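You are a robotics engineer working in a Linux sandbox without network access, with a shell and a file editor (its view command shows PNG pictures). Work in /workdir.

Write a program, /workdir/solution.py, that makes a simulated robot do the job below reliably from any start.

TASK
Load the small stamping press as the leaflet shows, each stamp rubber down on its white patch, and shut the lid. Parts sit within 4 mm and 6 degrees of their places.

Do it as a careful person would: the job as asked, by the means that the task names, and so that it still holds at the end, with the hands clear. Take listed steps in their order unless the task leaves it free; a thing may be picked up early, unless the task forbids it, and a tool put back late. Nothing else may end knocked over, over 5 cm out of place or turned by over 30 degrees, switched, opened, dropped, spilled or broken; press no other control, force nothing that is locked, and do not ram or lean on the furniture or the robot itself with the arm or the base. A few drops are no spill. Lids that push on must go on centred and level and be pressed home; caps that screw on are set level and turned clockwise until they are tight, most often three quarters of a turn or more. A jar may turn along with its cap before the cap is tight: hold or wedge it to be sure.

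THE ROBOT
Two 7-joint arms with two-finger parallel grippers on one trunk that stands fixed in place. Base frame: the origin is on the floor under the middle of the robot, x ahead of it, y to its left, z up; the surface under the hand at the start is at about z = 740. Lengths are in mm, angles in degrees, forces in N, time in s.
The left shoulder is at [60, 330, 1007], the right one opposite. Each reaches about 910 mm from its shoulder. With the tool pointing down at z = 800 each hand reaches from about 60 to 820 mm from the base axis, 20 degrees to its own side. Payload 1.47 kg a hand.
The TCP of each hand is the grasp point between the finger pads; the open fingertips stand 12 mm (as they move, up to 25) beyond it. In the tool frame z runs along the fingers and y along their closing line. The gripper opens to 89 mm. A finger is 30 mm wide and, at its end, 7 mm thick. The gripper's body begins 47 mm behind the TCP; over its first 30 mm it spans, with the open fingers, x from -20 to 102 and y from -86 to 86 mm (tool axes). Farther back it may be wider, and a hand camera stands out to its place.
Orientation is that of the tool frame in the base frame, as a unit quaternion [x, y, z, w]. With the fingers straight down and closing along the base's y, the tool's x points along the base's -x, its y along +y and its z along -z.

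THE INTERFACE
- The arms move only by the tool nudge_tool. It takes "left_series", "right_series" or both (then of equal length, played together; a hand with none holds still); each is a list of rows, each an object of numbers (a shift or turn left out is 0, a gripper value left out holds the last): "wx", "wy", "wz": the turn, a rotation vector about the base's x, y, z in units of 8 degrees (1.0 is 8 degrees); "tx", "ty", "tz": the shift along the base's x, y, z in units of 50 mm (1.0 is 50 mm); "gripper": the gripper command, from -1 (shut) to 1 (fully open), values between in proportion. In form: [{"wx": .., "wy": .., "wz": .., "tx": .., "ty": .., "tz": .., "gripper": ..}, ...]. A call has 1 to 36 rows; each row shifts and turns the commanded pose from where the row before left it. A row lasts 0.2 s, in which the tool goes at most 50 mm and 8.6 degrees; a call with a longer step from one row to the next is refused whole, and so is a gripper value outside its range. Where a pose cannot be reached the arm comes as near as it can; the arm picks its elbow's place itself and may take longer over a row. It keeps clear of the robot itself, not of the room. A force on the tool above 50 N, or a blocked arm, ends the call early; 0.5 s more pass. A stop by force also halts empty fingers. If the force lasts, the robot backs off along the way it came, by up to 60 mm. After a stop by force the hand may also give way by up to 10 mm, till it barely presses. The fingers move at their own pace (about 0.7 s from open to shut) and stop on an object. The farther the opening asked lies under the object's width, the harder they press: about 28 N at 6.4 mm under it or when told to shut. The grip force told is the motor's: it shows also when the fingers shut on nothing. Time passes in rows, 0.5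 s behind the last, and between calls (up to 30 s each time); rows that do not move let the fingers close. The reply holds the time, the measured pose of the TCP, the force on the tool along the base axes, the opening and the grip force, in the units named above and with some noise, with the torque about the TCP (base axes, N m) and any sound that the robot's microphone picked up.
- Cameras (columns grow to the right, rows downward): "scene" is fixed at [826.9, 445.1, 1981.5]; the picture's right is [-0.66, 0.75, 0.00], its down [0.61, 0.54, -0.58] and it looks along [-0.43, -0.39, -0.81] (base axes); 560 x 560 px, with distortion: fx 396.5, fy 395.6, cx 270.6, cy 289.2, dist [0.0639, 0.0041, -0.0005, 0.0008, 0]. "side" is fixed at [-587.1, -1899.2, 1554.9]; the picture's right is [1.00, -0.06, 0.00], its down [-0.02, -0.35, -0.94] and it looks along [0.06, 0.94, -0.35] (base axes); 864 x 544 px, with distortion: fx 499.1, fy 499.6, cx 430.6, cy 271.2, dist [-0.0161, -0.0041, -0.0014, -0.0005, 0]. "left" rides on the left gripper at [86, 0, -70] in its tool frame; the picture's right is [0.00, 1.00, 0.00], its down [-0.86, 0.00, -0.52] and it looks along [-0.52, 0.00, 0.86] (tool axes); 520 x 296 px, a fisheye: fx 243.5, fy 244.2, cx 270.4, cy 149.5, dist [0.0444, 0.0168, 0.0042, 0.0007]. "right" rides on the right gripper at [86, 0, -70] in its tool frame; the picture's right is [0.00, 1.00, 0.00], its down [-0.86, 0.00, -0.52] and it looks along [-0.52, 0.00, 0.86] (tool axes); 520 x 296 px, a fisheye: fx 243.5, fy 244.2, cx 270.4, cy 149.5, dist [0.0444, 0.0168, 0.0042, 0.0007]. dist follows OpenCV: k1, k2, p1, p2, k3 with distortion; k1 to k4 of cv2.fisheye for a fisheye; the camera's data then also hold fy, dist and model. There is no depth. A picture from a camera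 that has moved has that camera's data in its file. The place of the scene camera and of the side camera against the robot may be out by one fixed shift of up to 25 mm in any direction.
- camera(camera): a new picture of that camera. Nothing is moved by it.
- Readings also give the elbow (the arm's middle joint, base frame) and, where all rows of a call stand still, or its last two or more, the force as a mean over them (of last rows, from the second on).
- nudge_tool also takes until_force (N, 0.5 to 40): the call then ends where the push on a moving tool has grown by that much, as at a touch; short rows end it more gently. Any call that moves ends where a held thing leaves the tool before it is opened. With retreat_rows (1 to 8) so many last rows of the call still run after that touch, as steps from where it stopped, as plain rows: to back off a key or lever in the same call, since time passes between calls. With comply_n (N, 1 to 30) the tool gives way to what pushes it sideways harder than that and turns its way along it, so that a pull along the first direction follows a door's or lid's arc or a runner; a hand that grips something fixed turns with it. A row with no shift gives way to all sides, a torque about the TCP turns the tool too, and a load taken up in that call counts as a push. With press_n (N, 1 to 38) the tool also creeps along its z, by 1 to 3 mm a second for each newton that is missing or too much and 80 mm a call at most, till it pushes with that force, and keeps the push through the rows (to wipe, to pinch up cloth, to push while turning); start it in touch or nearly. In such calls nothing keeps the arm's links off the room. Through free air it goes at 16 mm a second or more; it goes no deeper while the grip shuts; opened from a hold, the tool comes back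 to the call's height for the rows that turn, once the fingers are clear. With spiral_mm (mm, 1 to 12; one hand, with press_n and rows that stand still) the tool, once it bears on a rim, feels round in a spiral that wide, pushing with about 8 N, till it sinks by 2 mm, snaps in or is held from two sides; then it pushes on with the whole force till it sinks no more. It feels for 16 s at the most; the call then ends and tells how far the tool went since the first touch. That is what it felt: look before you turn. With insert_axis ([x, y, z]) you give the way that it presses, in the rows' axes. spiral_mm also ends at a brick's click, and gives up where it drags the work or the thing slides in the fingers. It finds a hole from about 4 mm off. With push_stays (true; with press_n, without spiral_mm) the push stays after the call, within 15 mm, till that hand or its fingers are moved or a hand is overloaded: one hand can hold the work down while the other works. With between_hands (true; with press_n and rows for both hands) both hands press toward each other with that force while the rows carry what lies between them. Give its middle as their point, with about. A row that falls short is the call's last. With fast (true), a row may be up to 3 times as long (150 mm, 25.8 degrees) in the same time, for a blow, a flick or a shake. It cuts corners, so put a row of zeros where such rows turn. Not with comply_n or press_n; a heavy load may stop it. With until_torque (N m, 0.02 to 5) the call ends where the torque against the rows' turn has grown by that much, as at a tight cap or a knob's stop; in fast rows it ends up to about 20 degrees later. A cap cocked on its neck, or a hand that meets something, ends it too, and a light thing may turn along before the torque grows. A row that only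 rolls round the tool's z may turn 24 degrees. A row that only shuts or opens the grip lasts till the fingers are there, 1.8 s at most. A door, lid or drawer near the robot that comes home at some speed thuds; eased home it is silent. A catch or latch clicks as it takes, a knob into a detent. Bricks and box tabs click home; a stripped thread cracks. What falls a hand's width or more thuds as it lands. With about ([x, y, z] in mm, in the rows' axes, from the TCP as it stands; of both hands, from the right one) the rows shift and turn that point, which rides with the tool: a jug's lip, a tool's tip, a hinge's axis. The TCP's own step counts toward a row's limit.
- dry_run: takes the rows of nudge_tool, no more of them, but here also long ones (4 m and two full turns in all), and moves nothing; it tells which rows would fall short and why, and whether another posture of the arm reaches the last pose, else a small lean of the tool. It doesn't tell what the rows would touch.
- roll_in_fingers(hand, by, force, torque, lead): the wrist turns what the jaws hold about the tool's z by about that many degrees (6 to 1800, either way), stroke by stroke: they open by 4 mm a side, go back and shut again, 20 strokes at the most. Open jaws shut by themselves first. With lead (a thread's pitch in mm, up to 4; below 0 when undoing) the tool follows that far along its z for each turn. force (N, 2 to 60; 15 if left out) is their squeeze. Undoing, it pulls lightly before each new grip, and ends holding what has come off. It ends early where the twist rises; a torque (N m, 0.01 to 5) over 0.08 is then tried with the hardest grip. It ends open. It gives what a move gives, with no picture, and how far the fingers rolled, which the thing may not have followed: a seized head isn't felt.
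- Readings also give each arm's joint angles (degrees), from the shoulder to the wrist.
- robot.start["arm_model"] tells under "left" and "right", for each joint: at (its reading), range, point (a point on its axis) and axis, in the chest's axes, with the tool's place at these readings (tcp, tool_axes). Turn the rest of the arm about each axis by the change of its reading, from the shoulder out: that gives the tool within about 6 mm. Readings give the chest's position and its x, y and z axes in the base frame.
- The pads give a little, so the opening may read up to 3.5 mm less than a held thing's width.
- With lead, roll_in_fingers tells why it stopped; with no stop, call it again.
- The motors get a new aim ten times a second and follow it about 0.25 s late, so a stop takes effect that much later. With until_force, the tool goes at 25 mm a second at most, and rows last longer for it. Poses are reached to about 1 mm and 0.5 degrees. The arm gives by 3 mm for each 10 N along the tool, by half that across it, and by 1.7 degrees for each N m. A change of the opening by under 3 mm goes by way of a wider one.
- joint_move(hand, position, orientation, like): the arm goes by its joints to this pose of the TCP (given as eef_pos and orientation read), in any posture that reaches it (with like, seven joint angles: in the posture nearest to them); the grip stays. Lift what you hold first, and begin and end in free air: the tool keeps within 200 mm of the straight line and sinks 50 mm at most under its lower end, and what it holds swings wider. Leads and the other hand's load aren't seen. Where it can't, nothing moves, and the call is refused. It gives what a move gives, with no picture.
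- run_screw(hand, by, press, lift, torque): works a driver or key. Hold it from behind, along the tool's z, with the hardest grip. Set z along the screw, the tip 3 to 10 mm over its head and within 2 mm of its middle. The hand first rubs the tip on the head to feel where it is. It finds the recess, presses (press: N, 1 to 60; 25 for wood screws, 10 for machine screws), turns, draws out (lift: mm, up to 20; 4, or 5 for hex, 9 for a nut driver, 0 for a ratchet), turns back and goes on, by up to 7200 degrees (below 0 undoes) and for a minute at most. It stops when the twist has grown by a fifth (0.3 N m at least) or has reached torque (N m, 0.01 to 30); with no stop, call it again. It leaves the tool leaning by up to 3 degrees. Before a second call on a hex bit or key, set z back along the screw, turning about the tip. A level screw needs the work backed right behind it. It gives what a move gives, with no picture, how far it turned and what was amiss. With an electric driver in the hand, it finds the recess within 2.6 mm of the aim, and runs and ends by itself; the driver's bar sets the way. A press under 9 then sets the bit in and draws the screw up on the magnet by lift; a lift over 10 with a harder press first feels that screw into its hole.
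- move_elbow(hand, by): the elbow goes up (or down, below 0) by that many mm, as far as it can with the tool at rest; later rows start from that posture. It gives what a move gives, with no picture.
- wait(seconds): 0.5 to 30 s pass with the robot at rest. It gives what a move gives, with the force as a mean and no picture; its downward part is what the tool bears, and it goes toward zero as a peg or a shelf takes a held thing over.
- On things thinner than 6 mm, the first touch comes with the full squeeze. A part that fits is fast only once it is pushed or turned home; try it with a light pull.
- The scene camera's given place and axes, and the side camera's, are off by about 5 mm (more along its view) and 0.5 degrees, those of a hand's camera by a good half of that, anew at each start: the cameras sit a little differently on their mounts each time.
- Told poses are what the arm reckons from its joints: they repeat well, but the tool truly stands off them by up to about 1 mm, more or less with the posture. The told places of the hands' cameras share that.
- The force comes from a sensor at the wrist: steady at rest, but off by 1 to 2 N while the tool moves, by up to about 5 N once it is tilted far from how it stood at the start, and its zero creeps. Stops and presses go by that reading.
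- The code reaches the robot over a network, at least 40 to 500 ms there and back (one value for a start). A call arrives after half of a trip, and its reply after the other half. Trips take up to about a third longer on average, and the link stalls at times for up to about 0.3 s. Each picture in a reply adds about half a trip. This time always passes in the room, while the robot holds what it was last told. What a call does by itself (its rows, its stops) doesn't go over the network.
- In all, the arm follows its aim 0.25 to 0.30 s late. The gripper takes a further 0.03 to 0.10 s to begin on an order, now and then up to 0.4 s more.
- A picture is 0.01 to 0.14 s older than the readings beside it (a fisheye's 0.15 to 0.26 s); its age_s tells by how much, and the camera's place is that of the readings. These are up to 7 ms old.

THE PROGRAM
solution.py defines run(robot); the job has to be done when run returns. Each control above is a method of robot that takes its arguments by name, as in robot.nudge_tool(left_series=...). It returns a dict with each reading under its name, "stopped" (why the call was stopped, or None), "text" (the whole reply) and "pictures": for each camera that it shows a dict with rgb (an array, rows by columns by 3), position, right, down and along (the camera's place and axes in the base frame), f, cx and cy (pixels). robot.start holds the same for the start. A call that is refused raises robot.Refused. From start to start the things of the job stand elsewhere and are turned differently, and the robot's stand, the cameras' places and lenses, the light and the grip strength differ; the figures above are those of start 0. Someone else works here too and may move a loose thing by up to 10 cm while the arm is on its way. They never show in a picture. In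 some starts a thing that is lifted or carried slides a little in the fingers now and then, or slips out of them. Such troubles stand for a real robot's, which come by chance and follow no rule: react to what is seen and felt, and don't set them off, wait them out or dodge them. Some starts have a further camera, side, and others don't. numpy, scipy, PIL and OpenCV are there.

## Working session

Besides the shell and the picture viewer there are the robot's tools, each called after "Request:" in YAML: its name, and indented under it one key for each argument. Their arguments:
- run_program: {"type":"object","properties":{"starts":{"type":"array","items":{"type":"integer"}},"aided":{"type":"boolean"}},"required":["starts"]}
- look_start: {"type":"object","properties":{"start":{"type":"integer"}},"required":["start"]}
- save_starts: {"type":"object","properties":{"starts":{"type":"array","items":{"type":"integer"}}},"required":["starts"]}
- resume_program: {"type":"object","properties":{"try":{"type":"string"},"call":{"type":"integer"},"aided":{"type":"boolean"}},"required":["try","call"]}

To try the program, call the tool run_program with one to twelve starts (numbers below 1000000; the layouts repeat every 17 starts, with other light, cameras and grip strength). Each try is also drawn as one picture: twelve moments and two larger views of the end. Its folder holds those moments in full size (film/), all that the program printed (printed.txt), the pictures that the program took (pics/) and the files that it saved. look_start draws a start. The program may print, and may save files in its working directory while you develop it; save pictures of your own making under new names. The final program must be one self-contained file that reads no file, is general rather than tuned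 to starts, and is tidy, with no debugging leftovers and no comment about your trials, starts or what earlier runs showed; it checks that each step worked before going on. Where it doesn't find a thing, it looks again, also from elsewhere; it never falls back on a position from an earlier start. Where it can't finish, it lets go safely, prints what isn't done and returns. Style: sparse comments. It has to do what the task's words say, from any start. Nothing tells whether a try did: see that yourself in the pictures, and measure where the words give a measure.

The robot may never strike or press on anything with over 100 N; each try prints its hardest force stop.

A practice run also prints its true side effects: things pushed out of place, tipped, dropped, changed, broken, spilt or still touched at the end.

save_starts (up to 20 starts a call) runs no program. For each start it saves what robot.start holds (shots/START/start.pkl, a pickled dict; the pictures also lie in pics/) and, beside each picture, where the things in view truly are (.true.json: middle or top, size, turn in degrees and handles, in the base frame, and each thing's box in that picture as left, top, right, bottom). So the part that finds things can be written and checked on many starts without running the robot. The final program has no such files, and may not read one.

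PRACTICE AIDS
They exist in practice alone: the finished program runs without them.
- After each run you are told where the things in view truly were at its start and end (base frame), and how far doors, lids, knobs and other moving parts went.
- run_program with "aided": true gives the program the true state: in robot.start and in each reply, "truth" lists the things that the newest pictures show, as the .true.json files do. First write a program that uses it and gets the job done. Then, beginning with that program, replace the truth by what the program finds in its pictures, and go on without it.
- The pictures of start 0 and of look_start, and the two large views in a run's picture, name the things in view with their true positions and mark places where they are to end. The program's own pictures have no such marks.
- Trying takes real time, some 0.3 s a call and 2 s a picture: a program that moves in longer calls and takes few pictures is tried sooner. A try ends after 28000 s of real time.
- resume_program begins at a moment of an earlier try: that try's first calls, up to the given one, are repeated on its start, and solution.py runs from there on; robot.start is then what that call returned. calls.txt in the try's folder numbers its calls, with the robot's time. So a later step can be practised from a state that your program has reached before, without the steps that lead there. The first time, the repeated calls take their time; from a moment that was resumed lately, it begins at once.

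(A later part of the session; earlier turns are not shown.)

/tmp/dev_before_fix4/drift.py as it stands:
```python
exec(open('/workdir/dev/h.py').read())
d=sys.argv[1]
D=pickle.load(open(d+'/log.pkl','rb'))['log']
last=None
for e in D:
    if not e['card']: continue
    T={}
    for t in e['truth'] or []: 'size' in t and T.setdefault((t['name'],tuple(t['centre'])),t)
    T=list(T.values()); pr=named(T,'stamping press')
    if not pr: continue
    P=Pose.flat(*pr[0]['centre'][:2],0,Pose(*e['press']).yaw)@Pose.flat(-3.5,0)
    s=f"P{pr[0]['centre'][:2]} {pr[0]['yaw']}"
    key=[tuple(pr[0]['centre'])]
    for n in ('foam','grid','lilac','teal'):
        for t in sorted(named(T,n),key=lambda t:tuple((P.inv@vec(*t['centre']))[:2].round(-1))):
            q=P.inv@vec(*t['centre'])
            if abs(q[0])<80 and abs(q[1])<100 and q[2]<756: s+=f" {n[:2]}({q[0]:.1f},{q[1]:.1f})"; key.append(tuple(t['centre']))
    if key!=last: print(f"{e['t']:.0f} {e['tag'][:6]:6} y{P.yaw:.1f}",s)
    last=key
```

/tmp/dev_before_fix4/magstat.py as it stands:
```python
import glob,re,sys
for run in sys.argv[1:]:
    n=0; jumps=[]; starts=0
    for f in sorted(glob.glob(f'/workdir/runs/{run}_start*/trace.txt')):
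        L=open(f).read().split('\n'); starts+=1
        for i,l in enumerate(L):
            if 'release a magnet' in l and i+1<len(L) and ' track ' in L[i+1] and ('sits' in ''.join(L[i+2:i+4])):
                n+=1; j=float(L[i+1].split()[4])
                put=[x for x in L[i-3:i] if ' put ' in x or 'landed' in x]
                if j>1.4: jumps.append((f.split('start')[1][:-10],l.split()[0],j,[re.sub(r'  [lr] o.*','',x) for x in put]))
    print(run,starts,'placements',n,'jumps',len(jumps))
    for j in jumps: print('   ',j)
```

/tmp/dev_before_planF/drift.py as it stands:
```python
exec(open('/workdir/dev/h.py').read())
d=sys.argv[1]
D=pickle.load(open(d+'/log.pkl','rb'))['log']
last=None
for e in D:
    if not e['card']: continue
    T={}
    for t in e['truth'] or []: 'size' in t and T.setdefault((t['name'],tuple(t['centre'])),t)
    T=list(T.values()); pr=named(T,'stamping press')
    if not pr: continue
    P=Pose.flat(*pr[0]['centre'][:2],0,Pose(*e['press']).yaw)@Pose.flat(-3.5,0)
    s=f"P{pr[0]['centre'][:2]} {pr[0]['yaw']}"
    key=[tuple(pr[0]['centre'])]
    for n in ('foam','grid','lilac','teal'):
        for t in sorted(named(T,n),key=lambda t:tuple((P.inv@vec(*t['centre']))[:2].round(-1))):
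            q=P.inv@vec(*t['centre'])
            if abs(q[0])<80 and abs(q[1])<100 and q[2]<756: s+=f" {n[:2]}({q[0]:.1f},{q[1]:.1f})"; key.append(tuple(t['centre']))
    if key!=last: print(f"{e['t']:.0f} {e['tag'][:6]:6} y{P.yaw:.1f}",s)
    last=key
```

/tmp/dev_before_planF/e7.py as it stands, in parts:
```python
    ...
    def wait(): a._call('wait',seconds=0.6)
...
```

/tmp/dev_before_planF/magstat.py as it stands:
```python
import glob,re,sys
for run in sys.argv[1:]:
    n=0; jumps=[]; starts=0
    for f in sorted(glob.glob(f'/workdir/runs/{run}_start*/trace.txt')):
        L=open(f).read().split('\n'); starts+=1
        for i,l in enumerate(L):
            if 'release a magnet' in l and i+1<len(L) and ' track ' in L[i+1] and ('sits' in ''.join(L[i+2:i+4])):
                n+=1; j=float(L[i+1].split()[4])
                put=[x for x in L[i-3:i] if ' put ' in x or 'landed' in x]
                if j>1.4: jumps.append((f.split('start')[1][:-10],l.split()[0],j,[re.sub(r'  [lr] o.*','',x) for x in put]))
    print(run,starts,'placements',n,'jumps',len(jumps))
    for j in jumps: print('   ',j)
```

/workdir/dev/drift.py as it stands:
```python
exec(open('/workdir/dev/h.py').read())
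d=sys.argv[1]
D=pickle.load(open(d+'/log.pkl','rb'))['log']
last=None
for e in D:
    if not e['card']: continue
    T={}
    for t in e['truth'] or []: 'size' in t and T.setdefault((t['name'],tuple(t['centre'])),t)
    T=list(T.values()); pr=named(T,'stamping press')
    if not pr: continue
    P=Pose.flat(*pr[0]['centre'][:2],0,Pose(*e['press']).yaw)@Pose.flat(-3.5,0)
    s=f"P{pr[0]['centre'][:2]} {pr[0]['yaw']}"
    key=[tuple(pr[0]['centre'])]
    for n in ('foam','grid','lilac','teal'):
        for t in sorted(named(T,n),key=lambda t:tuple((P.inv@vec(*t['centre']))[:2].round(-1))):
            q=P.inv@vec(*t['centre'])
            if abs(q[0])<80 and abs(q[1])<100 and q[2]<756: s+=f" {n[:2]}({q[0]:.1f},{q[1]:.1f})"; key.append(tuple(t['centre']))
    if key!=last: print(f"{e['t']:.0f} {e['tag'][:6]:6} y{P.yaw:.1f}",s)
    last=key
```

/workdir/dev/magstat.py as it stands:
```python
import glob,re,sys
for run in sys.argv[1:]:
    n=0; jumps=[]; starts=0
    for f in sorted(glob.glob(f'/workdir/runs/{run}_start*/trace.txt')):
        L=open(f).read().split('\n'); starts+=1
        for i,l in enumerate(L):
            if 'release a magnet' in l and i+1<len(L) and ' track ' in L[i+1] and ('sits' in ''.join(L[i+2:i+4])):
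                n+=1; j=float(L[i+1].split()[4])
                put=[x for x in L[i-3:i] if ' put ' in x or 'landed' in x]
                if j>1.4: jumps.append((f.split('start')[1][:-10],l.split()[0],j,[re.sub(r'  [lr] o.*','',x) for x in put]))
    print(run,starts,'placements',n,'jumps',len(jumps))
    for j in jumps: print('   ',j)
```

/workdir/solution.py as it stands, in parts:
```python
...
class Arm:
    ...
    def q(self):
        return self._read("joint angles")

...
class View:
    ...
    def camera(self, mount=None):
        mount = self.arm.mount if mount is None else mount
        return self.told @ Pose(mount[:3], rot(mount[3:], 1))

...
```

```bash
cd /workdir && python3 dev/magstat.py 082; grep -v "refit\|around" runs/082_start501/trace.txt | cut -c1-190 | sed -n '/known/,$p' | head -130
```

```text
082 12 placements 83 jumps 2
    ('501', '438', 2.1, ['438 put [0.5 0.8 4.2] [-0.5  0.2 -0.9]'])
    ('501', '1196', 2.8, ['1196 put [ 0.3 -0.6  3.4] [ 0.3  0.  -0.8]'])
332 known [('magne', 0.95, 719.0, 110.0), ('e sta', 0.9, 698.0, 234.0), ('e gre', 0.88, 630.0, 250.0), ('e hea', 0.91, 630.0, 325.0), ('magne', 0.95, 676.0, 147.0), ('magne', 0.94, 720.0, 51
362 inspect a magnet [720.5 111.1 743.5] -96 [-0.  0.  1.] 1.0  r o88.8
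381 down 1.4 12 21.0 0.00  l o21.1
383 held  l o11.8 |teal m hand[ 1.3  0.8 25.1] y0 t1
389 track False 1.0 0.75 -0.57  l o11.8
389 hover True  l o11.8 |teal m hand[ 0.3 -0.1 25.5] y0 t1
395 put [ 0.3 -0.3  3.8] [ 0.1  0.1 -0.7]  l o11.8 |teal m hand[ 0.6  0.7 24.5] y-0 t1
395 release a magnet 0  l o11.8
400 track False 1.00 0.13 0.05  l o17.0
400 sits a magnet 2.3 0.17 -0.00 -1.4  |teal m [-45.3  69.9 753. ] y0 t0
404 track False 0.96 0.15 0.05  l o16.6
404 inspect a magnet [ 480.2 -103.3  752.8] -66 [-0. -0.  1.] 1.0  l o16.6
404 sits a magnet 2.2 0.26 -0.45 -1.7 
410 inspect a magnet [678.6 143.2 743.8] -71 [-0.  0.  1.] 1.0  l o17.0
424 down 0.91 12 21 0.00  l o20.7
426 held  l o11.8 |teal m hand[ 0.   0.7 25.1] y0 t0
432 track False 0.99 0.21 0.01  l o11.8
432 hover True  l o11.8 |teal m hand[-0.1  0.2 24.2] y0 t0
438 put [0.5 0.8 4.2] [-0.5  0.2 -0.9]  l o11.8 |teal m hand[ 0.4  0.3 24.9] y-0 t0
438 release a magnet 0  l o11.8
442 track False 0.91 2.1 -0.01  l o16.6
442 sits a magnet 1.2 0.34 -0.00 1.2  |teal m [-44.   70.4 753. ] y0 t0 |teal m [ 12.1  68.4 754. ] y0 t5 |lilac  [-15.9 -16.5 750. ] y0 t0 |magnet [  0.8   1.2 749. ] y0 t0
447 track False 0.94 0.60 0.10  l o16.6
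447 inspect a magnet [458.2 -50.4 754. ] -66 [-0.  0.  1.] 1.0  l o16.6
447 sits a magnet 0.92 0.22 0.71 0.99 
453 track False 0.95 0.22 -0.03  l o16.6
453 inspect a magnet [458.  -50.2 754.2] -66 [-0.  0.  1.] 1.0  l o16.6
457 track False 0.94 0.71 -0.04  l o20.7
466 down 0.99 12 21.0 0.00  l o21.1
468 held  l o12.6 |lilac  hand[ 27.5 -85.8  29.5] y0 t0 |magnet hand[ 10.8 -68.   30.4] y0 t0
470 hover True  l o12.6 |teal m hand[-1.1  0.6 25.7] y0 t6
475 put [-0.   0.2  4. ] [-0.1  0.4 -0.6]  l o11.8 |teal m hand[-1.1  0.  25.7] y1 t6
475 release a magnet 0  l o11.8
480 track False 0.94 0.88 -0.13  l o17.0
480 sits a magnet 2.6 0.25 -0.00 -2.0  |teal m [ 13.3  71.2 753. ] y1 t0
485 track False 0.97 0.40 0.17  l o17.0
485 inspect a magnet [455.  -50.4 752.5] -66 [-0.  0.  1.] 1.0  l o17.0
485 sits a magnet 3.5 0.13 -0.76 -2.3 
492 track False 0.95 0.22 -0.02  l o17.0
492 inspect a magnet [455.1 -50.6 753.2] -66 [-0. -0.  1.] 1.0  l o17.0
497 track False 0.97 0.54 -0.14  l o21.1
506 down 1.8 12 21.0 0.00  l o21.1
508 held  l o11.8 |teal m hand[-1.1  0.6 26. ] y1 t0
510 hover True  l o11.8 |teal m hand[-0.3 -0.1 25.2] y-0 t0
516 put [0.4 0.6 3.9] [ 0.   0.2 -1.1]  l o11.8 |teal m hand[-0.9  0.4 25.6] y-0 t0
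516 release a magnet 0  l o11.8
521 track False 0.92 0.06 0.05  l o17.0
521 sits a magnet 1.2 0.16 -0.00 -0.78  |teal m [ 12.9  70.3 753. ] y0 t0
526 inspect a magnet [723.3  46.  743.5] -56 [0. 0. 1.] 1.0  l o17.0
540 down 1.2 12 21 1.2  l o20.7
542 held  l o11.8
547 track False 0.95 1.1 0.08  l o11.8
547 hover True  l o11.8 |teal m hand[-7.2 -0.2 26.8] y1 t0
554 put [0.5 0.2 4.4] [ 0.3 -0.3 -0.9]  l o11.8 |teal m hand[-8.  -0.4 27. ] y-0 t1
554 release a magnet 0  l o11.8
558 track False 0.97 0.32 0.02  l o16.6
558 sits a magnet 2.0 0.35 -0.00 -1.2  |teal m [ 46.6  27.9 753. ] y-90 t0
566 inspect a magnet [761.9 439.9 743.9] -42 [0. 0. 1.] 0.93  l o16.6
580 down 0.86 12 21 1.2  l o20.7
582 held  l o11.8
589 track False 0.92 0.21 -0.22  l o11.8
589 hover True  l o11.8 |teal m hand[-7.2 -0.3 27.5] y0 t0
595 put [-0.3  0.3  4.5] [-0.3 -0.1 -1.1]  l o11.8 |teal m hand[-7.  -0.6 27.4] y-0 t0
595 release a magnet 0  l o11.8
599 track False 0.93 0.20 0.14  l o16.6
599 sits a magnet 2.3 0.12 -0.00 -1.6  |teal m [ 48.3 -61.6 753. ] y90 t0
608 track False 0.99 0.59 -0.02  l o16.6
608 inspect a magnet [562.2  35.7 752.8] 24 [0. 0. 1.] 0.98  l o16.6
608 sits a magnet 2.8 0.34 -0.50 -1.9 
614 track False 0.99 0.20 -0.01  l o16.6
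614 inspect a magnet [562.4  35.7 752.8] 24 [0. 0. 1.] 0.98  l o16.6
618 track False 0.95 0.01 0.09  l o20.7
625 down 2.1 12 21.0 0.00  l o20.7
627 held  l o11.8 |teal m hand[89.  -1.3 25.8] y0 t0
629 hover True  l o11.8 |teal m hand[-1.3  0.7 26.1] y1 t1
633 put [-0.   0.3  3.9] [-0.2  0.3 -1. ]  l o11.8 |teal m hand[-1.4  0.8 25.6] y1 t1
633 release a magnet 0  l o11.8
638 track False 0.95 0.10 0.06  l o17.0
638 sits a magnet 1.8 0.17 -0.00 -0.97  |teal m [ 48.4 -63.8 753. ] y91 t0
644 track False 0.88 1.5 -0.22  l o88.8
644 see card [ 2.4  0.8 -0. ] 0.37 1.00  l o88.8
644 sits a magnet 1.5 0.61 -0.45 -0.38 
644 sits a magnet 2.5 0.44 -0.00 0.07 
649 track False 0.96 0.47 0.07  l o88.8
649 inspect a magnet [456.2 -50.4 752.7] -66 [-0. -0.  1.] 1.0  l o88.8
649 sits a magnet 3.5 0.21 -0.60 -0.97 
649 sits a magnet 3.0 0.63 -0.00 -0.52 
656 track False 0.98 0.95 -0.15  l o88.8
656 inspect a magnet [481.   -2.  752.8] 24 [0. 0. 1.] 1.0  l o88.8
656 sits a magnet 4.3 0.30 -0.49 -1.7 
656 sits a magnet 4.2 0.59 -0.00 -1.5 
662 track False 0.99 0.91 0.20  l o88.8
662 inspect a magnet [564.6  36.2 752.8] 25 [0. 0. 1.] 0.99  l o88.8
662 sits a magnet 4.1 0.59 -0.55 -1.2 
669 track False 0.95 1.1 -0.08  l o88.8
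669 inspect a magnet [456.4 -50.4 753. ] -66 [-0. -0.  1.] 1.0  l o88.8
673 track False 0.98 0.22 -0.02  l o20.7
682 down 2.0 12 21.0 0.00  l o20.7
684 held  l o11.8 |teal m hand[ -34.3 -134.1   27.5] y-89 t0 |teal m hand[-34.4 -41.9  27.1] y90 t0 |teal m hand[56.3  0.3 26.9] y-0 t0 |teal m hand[ 0.3  0.2 26.9] y-0 t0
686 hover True  l o11.8 |teal m hand[ 0.6  0.4 27.5] y1 t0
690 put [-0.2  0.7  5. ] [-0.5  0.4  0.5]  l o0.0 |teal m hand[ -35.1 -133.5   30.3] y90 t0 |teal m hand[ 1.3  1.6 29.7] y-0 t2
690 lost None  l o0.0
694 miss a magnet slipped from the fingers 
698 track False 0.94 1.1 -0.28  l o0.0
698 inspect a magnet [456.4 -53.1 752.8] -66 [-0. -0.  1.] 1.0  l o0.0
702 track False 0.92 0.48 0.02  l o20.7
709 down 2.3 12 21.0 0.00  l o20.7
710 held  l o11.8
713 hover True  l o11.8 |teal m hand[-0.9  0.1 25.1] y-0 t2
719 put [-0.4 -0.2  4.4] [-0.3 -0.2 -0.9]  l o11.8 |teal m hand[-0.1 -0.1 25.1] y0 t2
719 release a magnet 0  l o11.8
723 track False 0.94 0.34 0.15  l o17.0
723 sits a magnet 2.3 0.31 -0.00 -1.00  |teal m [ 12.   70.7 753. ] y0 t1
728 track False 0.95 0.27 -0.11  l o17.0
728 inspect a magnet [457.1 -51.9 753.4] -66 [-0. -0.  1.] 1.0  l o17.0
728 sits a magnet 2.7 0.34 0.09 -1.5 
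735 track False 0.99 1.2 0.00  l o17.0
735 inspect a magnet [480.4  -2.2 752.8] 24 [0. 0. 1.] 0.98  l o17.0
739 track False 0.90 0.71 0.11  l o21.1
748 down 2.4 12 21.0 0.00  l o21.1
750 held  l o11.8 |teal m hand[-0.7  1.  26.2] y0 t0
752 hover True  l o11.8 |teal m hand[-0.8  0.6 26.3] y0 t0
758 put [0.  0.2 3.9] [-0.2  0.  -0.8]  l o11.8 |teal m hand[-0.3  0.9 26.6] y-0 t0
758 release a magnet 0  l o11.8
762 track False 0.86 0.84 0.24  l o17.0
762 sits a magnet 3.2 0.60 -0.00 -0.86  |teal m [ 46.7  25.7 753. ] y-90 t0 |lilac  [-17.2 -17.  750. ] y0 t0
767 track False 0.90 0.59 -0.14  l o17.0
767 inspect a magnet [483.7  -2.1 753.1] 24 [0. 0. 1.] 1.0  l o17.0
767 sits a magnet 3.8 0.27 -0.16 -1.6 
774 track False 0.90 0.21 0.00  l o17.0
```

```bash
cd /workdir && python3 dev/drift.py runs/082_start501 | cut -c1-220 | head -30; python3 dev/drift.py runs/082_start500 | cut -c1-220 | head -30
```

```text
332 look_o y114.7 P[524.0, -30.0] 114.0 fo(0.4,0.3) gr(-0.6,0.8) li(-17.9,-17.7)
400 fill   y114.1 P[524.0, -30.0] 114.0 fo(0.4,0.3) gr(-0.6,0.7) li(-17.7,-17.9) te(-45.1,70.0)
442 fill   y114.2 P[524.0, -30.0] 114.0 fo(0.4,0.3) gr(0.8,1.2) li(-16.0,-16.5) te(-43.7,70.6) te(12.3,68.4)
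480 fill   y114.2 P[524.0, -30.0] 114.0 fo(0.4,0.3) gr(0.4,0.3) li(-16.4,-17.4) te(-43.7,70.6) te(13.6,71.1)
521 fill   y114.1 P[524.0, -30.0] 114.0 fo(0.4,0.3) gr(0.8,1.2) li(-16.3,-17.4) te(-43.8,70.5) te(13.0,70.2)
558 fill   y114.2 P[524.0, -30.0] 114.0 fo(0.4,0.3) gr(0.8,1.2) li(-16.4,-17.4) te(-43.7,70.6) te(13.2,70.2) te(46.7,27.7)
599 fill   y114.0 P[524.0, -30.0] 114.0 fo(0.4,0.3) gr(0.8,1.2) li(-16.3,-17.4) te(-43.9,70.4) te(12.9,70.3) te(48.3,-61.6) te(46.6,27.9)
638 fill   y114.2 P[524.0, -30.0] 114.0 fo(0.4,0.3) gr(0.8,1.2) li(-16.4,-17.4) te(-43.7,70.6) te(13.2,70.2) te(48.2,-64.0) te(47.1,28.6)
696 close_ y114.1 P[524.0, -30.0] 114.0 fo(0.4,0.3) gr(0.4,0.3) li(-16.3,-17.4) te(-43.9,70.5) te(10.3,71.5) te(47.4,-63.5) te(46.6,27.8)
723 fill   y113.8 P[524.0, -30.0] 114.0 fo(0.4,0.3) gr(0.8,1.2) li(-16.3,-17.5) te(-44.2,70.3) te(11.8,70.7) te(47.7,-63.3) te(46.9,28.9)
762 fill   y114.0 P[524.0, -30.0] 114.0 fo(0.4,0.3) gr(0.8,1.2) li(-17.2,-17.1) te(-44.0,70.4) te(11.9,70.7) te(47.5,-63.4) te(46.7,25.7)
800 fill   y114.3 P[524.0, -30.0] 114.0 fo(0.4,0.3) gr(0.8,1.2) li(-17.7,-17.9) te(-43.6,70.6) te(11.9,69.7) te(42.4,23.0) te(48.1,-64.0)
838 fill   y113.9 P[523.0, -31.0] 114.0 fo(-0.1,-0.6) gr(-0.6,0.7) li(-17.6,-18.0) te(-46.4,72.4) te(9.5,72.8) te(42.7,24.2) te(47.2,-64.2)
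874 fill   y114.1 P[523.0, -31.0] 114.0 fo(-0.1,-0.6) gr(-1.0,-0.2) li(-17.7,-17.9) te(-46.2,72.6) te(9.7,72.8) te(47.0,-64.3) te(47.6,25.2)
910 fill   y114.0 P[523.0, -31.0] 114.0 fo(-0.1,-0.6) gr(-1.0,-0.2) li(-17.6,-17.9) te(-46.3,72.6) te(9.3,71.9) te(47.1,-64.3) te(45.8,26.0)
947 fill   y114.1 P[525.0, -31.0] 115.0 fo(0.4,0.3) gr(-1.0,-0.2) li(-16.4,-15.2) te(-46.7,73.9) te(8.3,74.5) te(50.2,-64.7) te(48.7,30.2)
983 fill   y113.9 P[525.0, -31.0] 115.0 fo(0.4,0.3) gr(-1.0,-0.2) li(-17.3,-14.8) te(-46.9,73.8) te(8.5,75.4) te(50.3,-64.6) te(45.6,28.3)
1015 fill   y114.1 P[525.0, -31.0] 115.0 fo(0.4,0.3) gr(0.4,0.3) li(-16.4,-15.2) te(-46.7,73.9) te(8.7,75.4) te(44.2,-60.9) te(45.2,29.6)
1050 fill   y114.9 P[525.0, -31.0] 115.0 fo(0.4,0.4) gr(0.4,0.4) li(-16.6,-14.9) te(-44.4,75.1) te(11.1,75.8) te(46.9,-60.9) te(47.1,25.0)
1086 fill   y114.4 P[525.0, -31.0] 115.0 fo(0.4,0.3) gr(0.4,0.3) li(-16.5,-15.1) te(-44.9,74.7) te(10.5,75.9) te(46.9,-61.5) te(47.3,26.2)
1124 fill   y114.5 P[525.0, -31.0] 115.0 fo(0.4,0.3) gr(0.4,0.3) li(-17.4,-14.6) te(-45.8,75.2) te(10.6,75.9) te(46.5,-62.4) te(46.0,25.7)
1162 fill   y114.4 P[525.0, -31.0] 115.0 fo(0.4,0.3) gr(0.4,0.3) li(-17.0,-13.7) te(-45.4,76.0) te(10.5,75.9) te(45.6,-62.0) te(46.4,26.7)
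1200 fill   y114.4 P[520.0, -34.0] 115.0 fo(-0.1,-0.6) gr(-1.0,-0.2) li(-13.7,-18.5) te(-47.2,74.6) te(9.2,75.4) te(46.2,-65.5) te(49.5,26.3)
1240 fill   y115.3 P[520.0, -33.0] 116.0 fo(0.4,0.4) gr(0.4,0.4) li(-14.9,-17.8) te(-46.0,75.4) te(9.4,75.7) te(45.6,-65.3) te(50.3,26.5)
1278 fill   y115.4 P[520.0, -33.0] 116.0 fo(0.4,0.4) gr(0.4,0.4) li(-19.9,-16.6) te(-45.9,75.5) te(9.5,75.7) te(45.5,-60.9) te(50.4,26.5)
1313 fill   y115.3 P[520.0, -33.0] 116.0 fo(0.4,0.4) gr(0.4,0.4) li(-19.8,-16.6) te(-45.1,75.0) te(9.5,75.7) te(48.8,-65.7) te(51.2,26.1)
1353 fill   y115.3 P[520.0, -33.0] 116.0 fo(0.4,0.4) gr(0.4,0.4) li(-19.9,-16.6) te(-45.1,75.0) te(9.5,75.7) te(48.7,-63.5) te(51.3,26.1)
1390 fill   y115.4 P[520.0, -33.0] 116.0 fo(0.4,0.4) gr(0.4,0.4) li(-19.9,-16.6) te(-45.0,75.0) te(10.4,75.3) te(49.1,-64.8) te(51.7,27.0)
1426 fill   y115.4 P[520.0, -33.0] 116.0 fo(0.4,0.4) gr(0.8,1.3) li(-19.9,-16.6) te(-44.5,76.0) te(10.9,76.2) te(49.1,-64.8) te(51.7,26.9)
405 look_o y170.9 P[608.0, -35.0] 171.0 fo(0.5,-0.5) gr(-0.6,0.4) li(-17.8,-18.6)
529 fill   y171.3 P[608.0, -35.0] 171.0 fo(0.5,-0.5) gr(-0.6,0.4) li(-18.0,-18.4) te(-43.7,70.7)
576 fill   y170.9 P[608.0, -35.0] 171.0 fo(0.4,0.5) gr(-0.4,-0.6) li(-18.0,-17.6) te(-43.4,71.5)
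623 fill   y170.7 P[608.0, -35.0] 171.0 fo(0.4,0.5) gr(-0.4,-0.6) li(-16.9,-17.5) te(-42.7,71.5)
664 fill   y170.6 P[608.0, -35.0] 171.0 fo(0.4,0.5) gr(0.4,0.5) li(-17.1,-16.6) te(-42.8,71.4)
708 fill   y171.0 P[608.0, -35.0] 171.0 fo(0.4,0.5) gr(0.4,0.5) li(-17.2,-16.5) te(-42.3,71.7) te(13.2,72.4)
751 fill   y171.1 P[608.0, -35.0] 171.0 fo(0.4,0.5) gr(0.4,0.5) li(-17.2,-16.4) te(-42.1,70.8) te(12.4,72.3)
794 fill   y171.2 P[608.0, -35.0] 171.0 fo(0.4,0.5) gr(0.5,-0.5) li(-16.1,-17.2) te(-41.9,70.9) te(12.5,72.2)
836 fill   y171.3 P[608.0, -35.0] 171.0 fo(0.4,0.5) gr(0.4,0.5) li(-16.1,-17.2) te(-41.7,71.0) te(12.9,71.2)
878 fill   y171.5 P[608.0, -35.0] 171.0 fo(0.4,0.5) gr(0.4,0.5) li(-16.2,-17.1) te(-41.5,71.1) te(13.1,71.2) te(47.9,27.9)
935 look_o y171.3 P[608.0, -36.0] 171.0 fo(1.4,0.7) gr(0.5,-0.5) li(-16.1,-17.2) te(-41.6,70.0) te(12.9,71.2) te(47.8,28.0)
947 look_o y171.3 P[608.0, -36.0] 171.0 fo(1.4,0.7) gr(1.5,-0.3) li(-16.1,-17.2) te(-41.7,71.0) te(12.9,71.2) te(47.8,28.0)
961 close_ y171.3 P[608.0, -36.0] 171.0 fo(1.4,0.7) gr(1.4,0.7) li(-16.1,-17.2) te(-41.7,71.0) te(12.9,71.2) te(47.8,28.0)
1031 look_o y171.3 P[607.0, -36.0] 171.0 fo(0.4,0.5) gr(0.4,0.5) li(-17.1,-17.3) te(-42.7,70.8) te(11.9,71.1) te(46.8,27.9)
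1085 fill   y171.8 P[607.0, -36.0] 171.0 fo(0.4,0.6) gr(0.4,0.6) li(-17.3,-17.2) te(-42.2,71.2) te(12.4,71.0) te(47.7,-61.3) te(47.0,27.5)
1151 fill   y171.7 P[607.0, -36.0] 171.0 fo(0.4,0.6) gr(0.4,0.6) li(-16.4,-16.0) te(-42.3,71.1) te(11.3,70.9) te(47.8,-61.2) te(47.0,27.6)
1192 fill   y171.8 P[607.0, -36.0] 171.0 fo(0.4,0.6) gr(0.4,0.6) li(-17.4,-16.1) te(-42.1,71.2) te(11.5,70.9) te(45.7,-61.6) te(47.0,27.5)
1233 fill   y171.8 P[607.0, -36.0] 171.0 fo(0.4,0.6) gr(0.2,1.6) li(-18.3,-17.3) te(-42.2,72.2) te(11.4,71.8) te(44.8,-62.8) te(46.9,28.5)
1370 fill   y171.6 P[607.0, -36.0] 171.0 fo(0.4,0.6) gr(0.2,1.5) li(-17.2,-17.2) te(-42.5,72.1) te(11.1,71.9) te(45.1,-62.6) te(46.8,28.6)
1465 fill   y171.6 P[607.0, -36.0] 171.0 fo(0.4,0.6) gr(0.2,1.5) li(-18.2,-17.4) te(-42.5,72.0) te(11.1,71.9) te(45.1,-62.6) te(46.8,28.6)
1639 look_o y171.6 P[608.0, -36.0] 172.0 fo(1.4,0.7) gr(0.2,1.5) li(-17.2,-17.2) te(-42.6,72.0) te(12.0,72.0) te(46.1,-62.4) te(47.8,28.8)
```

```bash
cd /workdir && ls -t dev | head -12; ls -t /tmp/*.py | head; ls runs/079*/ runs/077*/ | head -30; grep -n "" runs/082_start501/calls.txt | sed -n '/ 43[0-9]\./p' | head -20
```

```text
p3c.py
finstat.py
drift2.py
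p1.py
x_mag.py
p3.py
t_card.py
p2c.py
magstat.py
drift.py
t_spot.py
x_force.py
/tmp/all.py
/tmp/sol_078.py
/tmp/e.py
/tmp/sol_072.py
/tmp/a.py
/tmp/e6.py
/tmp/e5.py
/tmp/e4.py
/tmp/e3.py
/tmp/e2.py
runs/077_start278/:
calls.txt
film
film.png
pics
printed.txt
solution.py

runs/079_start278/:
calls.txt
film
film.png
pics
printed.txt
solution.py
249:249 430.6 s nudge_tool
250:250 431.6 s wait
251:251 431.7 s camera
252:252 433.0 s nudge_tool
253:253 433.8 s nudge_tool
254:254 434.6 s nudge_tool
255:255 435.4 s nudge_tool
256:256 436.9 s nudge_tool
257:257 437.9 s nudge_tool
258:258 438.9 s nudge_tool
```

```bash
cd /workdir && cat dev/x_mag.py; echo ======; tail -n 70 runs/079_start278/solution.py; cat runs/079_start278/printed.txt | head -40; sed -n 245,265p runs/082_start501/calls.txt
```

```text
import numpy as np
def state(robot):
    T={}
    for t in robot.camera(camera='scene').get('truth') or []: 'size' in t and T.setdefault((t['name'],tuple(t['centre'])),t)
    T=[t for t in T.values() if any(n in t['name'] for n in ('stamping press','grid','lilac','teal')) and abs(t['centre'][1])<130 and t['centre'][0]<660]
    mine=[t for t in T if 'teal' in t['name'] and t['centre'][0]>505]
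    return np.array([t['centre'][:2] for t in sorted(T,key=lambda t:(t['name'],t['centre'][1])) if t not in mine]),mine and mine[0]
def run(robot):
    r=robot.start; z=r['left_eef_pos'][2]
    def go(to,speed,**k):
        nonlocal z
        n=int(abs(to-z)/(0.2*speed))+1
        r=robot.nudge_tool(left_series=[dict(tz=(to-z)/50/n)]*n,**k); z=r['left_eef_pos'][2] if r['stopped'] else to; return r
    def grip(o): return robot.nudge_tool(left_series=[dict(gripper=o/44.5-1)])
    d=lambda p,q: int(np.abs(p-q).max()) if p.shape==q.shape else -1
    a,m=state(robot)
    for rep in range(4):
        s=''
        for h in (3,2,1.5,1,0.5,0):
            r=go(778.3+h,15); b,m0=state(robot); grip(17); c,m=state(robot); robot.wait(seconds=2); c2,m2=state(robot)
            s+=f" h{r['left_eef_pos'][2]-778.5:.1f} f{r['left_ft_force'][2]} t{m0['tilt']}>{m['tilt']}>{m2['tilt']} z{m2['centre'][2]:.0f} j{d(a,b)}{d(b,c2)};"
            go(778.6,10); grip(0); go(785,20); a,m=state(robot)
        print(s)
======
import numpy as np
def state(robot):
    T={}
    for t in robot.camera(camera='scene').get('truth') or []: 'size' in t and T.setdefault((t['name'],tuple(t['centre'])),t)
    T=[t for t in T.values() if any(n in t['name'] for n in ('stamping press','grid','lilac','teal')) and abs(t['centre'][1])<130 and t['centre'][0]<660]
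    mine=[t for t in T if 'teal' in t['name'] and t['centre'][0]>505]
    return np.array([t['centre'][:2] for t in sorted(T,key=lambda t:(t['name'],t['centre'][1])) if t not in mine]),mine and mine[0]
def run(robot):
    r=robot.start; z=r['left_eef_pos'][2]
    def go(to,speed,**k):
        nonlocal z
        n=int(abs(to-z)/(0.2*speed))+1
        r=robot.nudge_tool(left_series=[dict(tz=(to-z)/50/n)]*n,**k); z=r['left_eef_pos'][2] if r['stopped'] else to; return r
    def grip(o): return robot.nudge_tool(left_series=[dict(gripper=o/44.5-1)])
    d=lambda p,q: int(np.abs(p-q).max()) if p.shape==q.shape else -1
    a,m=state(robot)
    for rep in range(4):
        s=''
        for h in (3,2,1.5,1,0.5,0):
            r=go(778.3+h,15); b,m0=state(robot); grip(17); c,m=state(robot); robot.wait(seconds=2); c2,m2=state(robot)
            s+=f" h{r['left_eef_pos'][2]-778.5:.1f} f{r['left_ft_force'][2]} t{m0['tilt']}>{m['tilt']}>{m2['tilt']} z{m2['centre'][2]:.0f} j{d(a,b)}{d(b,c2)};"
            go(778.6,10); grip(0); go(785,20); a,m=state(robot)
        print(s)
 h2.4 f-0.3 t1>0>0 z753 j00; h1.6 f-0.3 t1>0>0 z753 j10; h1.2 f-0.3 t0>0>0 z753 j20; h0.4 f-0.3 t0>0>0 z753 j00; h0.9 f2.2 t8>0>0 z753 j30; h-0.3 f0.4 t0>0>0 z753 j10;
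 h2.5 f-0.5 t0>0>0 z753 j00; h1.7 f-0.2 t0>0>0 z753 j10; h1.3 f-0.7 t0>0>0 z753 j00; h0.1 f-0.9 t0>0>0 z753 j00; h-0.5 f-0.4 t0>0>0 z753 j00; h-0.5 f0.2 t0>0>0 z753 j00;
 h2.7 f-0.5 t0>0>0 z753 j00; h1.4 f-0.2 t0>0>0 z753 j00; h0.6 f-0.4 t0>0>0 z753 j10; h0.2 f-0.6 t0>0>0 z753 j10; h-0.2 f-0.5 t0>0>0 z753 j10; h-0.5 f-0.1 t0>0>0 z753 j10;
 h2.4 f-0.5 t0>0>0 z753 j00; h1.3 f-0.4 t0>0>0 z753 j00; h0.8 f-0.3 t0>0>0 z753 j10; h-0.1 f-0.2 t0>0>0 z753 j00; h-0.6 f-0.6 t0>0>0 z753 j10; h-0.3 f0.9 t0>0>0 z753 j10;
245 423.7 s nudge_tool
246 424.6 s nudge_tool
247 425.6 s nudge_tool
248 426.8 s nudge_tool
249 430.6 s nudge_tool
250 431.6 s wait
251 431.7 s camera
252 433.0 s nudge_tool
253 433.8 s nudge_tool
254 434.6 s nudge_tool
255 435.4 s nudge_tool
256 436.9 s nudge_tool
257 437.9 s nudge_tool
258 438.9 s nudge_tool
259 440.3 s nudge_tool
260 441.3 s nudge_tool
261 442.4 s wait
262 442.4 s camera
263 443.8 s joint_move
264 444.8 s wait
265 444.9 s camera
```

```bash
cd /workdir && cat > dev/x_mag.py <<'E'
import numpy as np
def state(robot):
    T={}
    r=robot.camera(camera='scene')
    for t in r.get('truth') or []: 'size' in t and T.setdefault((t['name'],tuple(t['centre'])),t)
    T=[t for t in T.values() if any(n in t['name'] for n in ('stamping press','grid','lilac','teal m')) and abs(t['centre'][1]+30)<130 and t['centre'][0]<660]
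    M=[t for t in T if 'teal' in t['name']]
    mine=min(M,key=lambda t:np.linalg.norm(np.array(t['centre'][:2])-r['left_eef_pos'][:2]))
    return np.array([t['centre'][:2] for t in sorted(T,key=lambda t:(t['name'],t['centre'][1])) if t is not mine]),mine
def run(robot):
    r=robot.start; z=r['left_eef_pos'][2]; put=z-6
    def go(to,speed,**k):
        nonlocal z
        n=int(abs(to-z)/(0.2*speed))+1
        r=robot.nudge_tool(left_series=[dict(tz=(to-z)/50/n)]*n,**k); z=r['left_eef_pos'][2] if r['stopped'] else to; return r
    def grip(o): return robot.nudge_tool(left_series=[dict(gripper=o/44.5-1)])
    d=lambda p,q: int(np.abs(p-q).sum()) if p.shape==q.shape else -1
    go(put+14,20); a,m=state(robot)
    for rep in range(4):
        for h in (8,6,10,5,12,7,4):
            go(put+h,15); r=robot.wait(seconds=0.5); b,m0=state(robot); grip(17); robot.wait(seconds=1); c,m=state(robot)
            go(put+1.2,10); grip(0); e,_=state(robot); go(put+14,20); f,_=state(robot)
            print(f"h{h} f{r['left_ft_force'][2]} z{m0['centre'][2]:.0f} t{m0['tilt']}>{m['tilt']} mv{np.array(m['centre'][:2])-m0['centre'][:2]} y{m['yaw']-m0['yaw']:.0f} near{d(a,b)} drop{d(b,c)} grip{d(c,e)} lift{d(e,f)}")
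            a=f
E
cp dev/x_mag.py solution.py
```

```text
(no output)
```

Request:
resume_program:
  try: "082_start501"
  call: 256
  aided: true

```text
start 501: the program crashed; ended at 438 s after 2 calls; force stops 0; side effects: wp magnet3 is still touched; picture: runs/083_start501/film.png
truly, at the start (base frame, mm): small stamping press middle [524.0, -30.0, 749.0], turned 114.0 degrees; daisy rubber stamp middle [695.0, 362.0, 752.0], turned 90.0 degrees; butterfly rubber stamp middle [695.0, 298.0, 752.0], turned 90.0 degrees; star rubber stamp middle [696.0, 234.0, 752.0], turned 90.0 degrees; leaf rubber stamp middle [628.0, 370.0, 752.0], turned 90.0 degrees; heart rubber stamp middle [627.0, 322.0, 752.0], turned 90.0 degrees; greeting rubber stamp middle [628.0, 248.0, 752.0], turned 90.0 degrees; teal magnet middle [761.0, 440.0, 744.0], turned 138.0 degrees; teal magnet middle [723.0, 46.0, 744.0], turned -56.0 degrees; teal magnet middle [721.0, 110.0, 744.0], turned 83.0 degrees; teal magnet middle [678.0, 143.0, 744.0], turned 109.0 degrees; lilac card panel middle [578.0, -309.0, 803.0], turned -95.0 degrees; magnetic grid sheet middle [574.0, -349.0, 820.0], turned -95.0 degrees; thick foam pad middle [570.0, -389.0, 820.0], turned 85.0 degrees; small press lid middle [446.0, 143.0, 760.0], turned to 178.0 degrees (shut 0.0, open 178.0); stamp board middle [610.0, 300.0, 744.0], turned -90.0 degrees
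truly, at the end (base frame, mm): small stamping press middle [524.0, -30.0, 749.0], turned 114.0 degrees; daisy rubber stamp middle [695.0, 362.0, 752.0], turned 90.0 degrees; butterfly rubber stamp middle [695.0, 298.0, 752.0], turned 90.0 degrees; star rubber stamp middle [696.0, 234.0, 752.0], turned 90.0 degrees; leaf rubber stamp middle [628.0, 370.0, 752.0], turned 90.0 degrees; heart rubber stamp middle [627.0, 322.0, 752.0], turned 90.0 degrees; greeting rubber stamp middle [628.0, 248.0, 752.0], turned 90.0 degrees; teal magnet middle [761.0, 440.0, 744.0], turned 138.0 degrees; teal magnet middle [723.0, 46.0, 744.0], turned -56.0 degrees; teal magnet middle [480.0, -103.0, 753.0], turned 114.0 degrees; teal magnet middle [457.0, -52.0, 767.0], turned 114.0 degrees; lilac card panel middle [549.0, -42.0, 750.0], turned 114.0 degrees; magnetic grid sheet middle [525.0, -34.0, 749.0], turned 114.0 degrees; thick foam pad middle [525.0, -33.0, 746.0], turned 114.0 degrees; small press lid middle [446.0, 143.0, 760.0], turned to 178.0 degrees (shut 0.0, open 178.0); sheet holder middle [574.0, -349.0, 756.0], turned -95.0 degrees
truly, parts that move: small press lid turns from 0 (shut) to 178 (open) degrees: 178 at the start, 178 to 178 on the way, 178 at the end
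Traceback (most recent call last):
  File "solution.py", line 18, in run
    go(put+14,20); a,m=state(robot)
                       ~~~~~^^^^^^^
  File "solution.py", line 8, in state
    mine=min(M,key=lambda t:np.linalg.norm(np.array(t['centre'][:2])-r['left_eef_pos'][:2]))
  File "solution.py", line 8, in <lambda>
    mine=min(M,key=lambda t:np.linalg.norm(np.array(t['centre'][:2])-r['left_eef_pos'][:2]))
                                                                     ~^^^^^^^^^^^^^^^^
KeyError: 'left_eef_pos'
```

```bash
cd /workdir && sed -i "s/r\['left_eef_pos'\]\[:2\]))/robot.start['left_eef_pos'][:2]))/" dev/x_mag.py && cp dev/x_mag.py solution.py
```

```text
(no output)
```

Request:
resume_program:
  try: "082_start501"
  call: 256
  aided: true

```text
start 501: the program ran to its end; ended at 690 s after 310 calls; force stops 0; side effects: wp magnet3 is still touched; picture: runs/084_start501/film.png
truly, at the start (base frame, mm): small stamping press middle [524.0, -30.0, 749.0], turned 114.0 degrees; daisy rubber stamp middle [695.0, 362.0, 752.0], turned 90.0 degrees; butterfly rubber stamp middle [695.0, 298.0, 752.0], turned 90.0 degrees; star rubber stamp middle [696.0, 234.0, 752.0], turned 90.0 degrees; leaf rubber stamp middle [628.0, 370.0, 752.0], turned 90.0 degrees; heart rubber stamp middle [627.0, 322.0, 752.0], turned 90.0 degrees; greeting rubber stamp middle [628.0, 248.0, 752.0], turned 90.0 degrees; teal magnet middle [761.0, 440.0, 744.0], turned 138.0 degrees; teal magnet middle [723.0, 46.0, 744.0], turned -56.0 degrees; teal magnet middle [721.0, 110.0, 744.0], turned 83.0 degrees; teal magnet middle [678.0, 143.0, 744.0], turned 109.0 degrees; lilac card panel middle [578.0, -309.0, 803.0], turned -95.0 degrees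; magnetic grid sheet middle [574.0, -349.0, 820.0], turned -95.0 degrees; thick foam pad middle [570.0, -389.0, 820.0], turned 85.0 degrees; small press lid middle [446.0, 143.0, 760.0], turned to 178.0 degrees (shut 0.0, open 178.0); stamp board middle [610.0, 300.0, 744.0], turned -90.0 degrees
truly, at the end (base frame, mm): small stamping press middle [525.0, -30.0, 749.0], turned 114.0 degrees; daisy rubber stamp middle [695.0, 362.0, 752.0], turned 90.0 degrees; butterfly rubber stamp middle [695.0, 298.0, 752.0], turned 90.0 degrees; star rubber stamp middle [696.0, 234.0, 752.0], turned 90.0 degrees; leaf rubber stamp middle [628.0, 370.0, 752.0], turned 90.0 degrees; heart rubber stamp middle [627.0, 322.0, 752.0], turned 90.0 degrees; greeting rubber stamp middle [628.0, 248.0, 752.0], turned 90.0 degrees; teal magnet middle [761.0, 440.0, 744.0], turned 138.0 degrees; teal magnet middle [723.0, 46.0, 744.0], turned -56.0 degrees; teal magnet middle [480.0, -104.0, 753.0], turned 114.0 degrees; teal magnet middle [457.0, -51.0, 766.0], turned 114.0 degrees; lilac card panel middle [548.0, -41.0, 750.0], turned 114.0 degrees; magnetic grid sheet middle [526.0, -34.0, 749.0], turned 114.0 degrees; small press lid middle [447.0, 143.0, 760.0], turned to 178.0 degrees (shut 0.0, open 178.0); sheet holder middle [574.0, -349.0, 756.0], turned -95.0 degrees; stamp board middle [610.0, 300.0, 744.0], turned -90.0 degrees
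truly, parts that move: small press lid turns from 0 (shut) to 178 (open) degrees: 178 at the start, 178 to 178 on the way, 178 at the end
h8 f-0.5 z761 t0>0 mv[0. 0.] y0 near0 drop0 grip0 lift0
h6 f-0.4 z758 t0>0 mv[0. 0.] y0 near0 drop0 grip0 lift0
h10 f-0.8 z762 t0>0 mv[0. 0.] y0 near0 drop0 grip0 lift4
h5 f-0.7 z758 t0>0 mv[0. 0.] y0 near0 drop0 grip0 lift1
h12 f-0.7 z764 t0>1 mv[0. 0.] y0 near0 drop0 grip1 lift2
h7 f-0.8 z760 t1>0 mv[0. 0.] y0 near0 drop2 grip0 lift1
h4 f-0.7 z757 t0>0 mv[0. 0.] y0 near0 drop0 grip0 lift1
h8 f-0.7 z760 t0>0 mv[0. 0.] y0 near0 drop0 grip0 lift2
h6 f-0.7 z758 t0>0 mv[0. 0.] y0 near0 drop0 grip0 lift2
h10 f-0.4 z763 t0>0 mv[0. 0.] y0 near0 drop0 grip0 lift0
h5 f-0.9 z758 t0>0 mv[0. 0.] y0 near0 drop0 grip0 lift10
h12 f-0.7 z764 t0>0 mv[0. 0.] y0 near0 drop0 grip0 lift2
h7 f-0.6 z759 t0>0 mv[0. 0.] y0 near0 drop0 grip1 lift1
h4 f-0.8 z756 t0>0 mv[0. 0.] y0 near0 drop0 grip0 lift1
h8 f-0.5 z760 t0>0 mv[0. 0.] y0 near0 drop0 grip0 lift1
h6 f-0.5 z758 t0>1 mv[0. 0.] y0 near0 drop0 grip2 lift0
h10 f-0.9 z762 t1>0 mv[0. 0.] y0 near0 drop0 grip1 lift1
h5 f-0.6 z757 t0>0 mv[0. 0.] y0 near0 drop0 grip0 lift0
h12 f-0.7 z764 t0>4 mv[0. 0.] y0 near0 drop0 grip2 lift0
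h7 f-0.8 z759 t5>1 mv[-1. -1.] y1 near0 drop0 grip1 lift0
h4 f-0.9 z756 t1>1 mv[0. 0.] y0 near0 drop0 grip0 lift1
h8 f-0.6 z760 t1>0 mv[0. 0.] y0 near0 drop0 grip1 lift2
h6 f-0.9 z758 t0>0 mv[0. 0.] y0 near0 drop0 grip0 lift3
h10 f-0.8 z762 t0>0 mv[0. 0.] y0 near0 drop0 grip2 lift2
h5 f-1.1 z757 t0>0 mv[0. 0.] y0 near0 drop0 grip1 lift3
h12 f-0.6 z764 t0>0 mv[0. 0.] y0 near0 drop0 grip1 lift2
h7 f-0.8 z760 t0>0 mv[0. 0.] y0 near0 drop0 grip1 lift0
h4 f-0.5 z756 t0>0 mv[0. 0.] y0 near0 drop0 grip0 lift3
```

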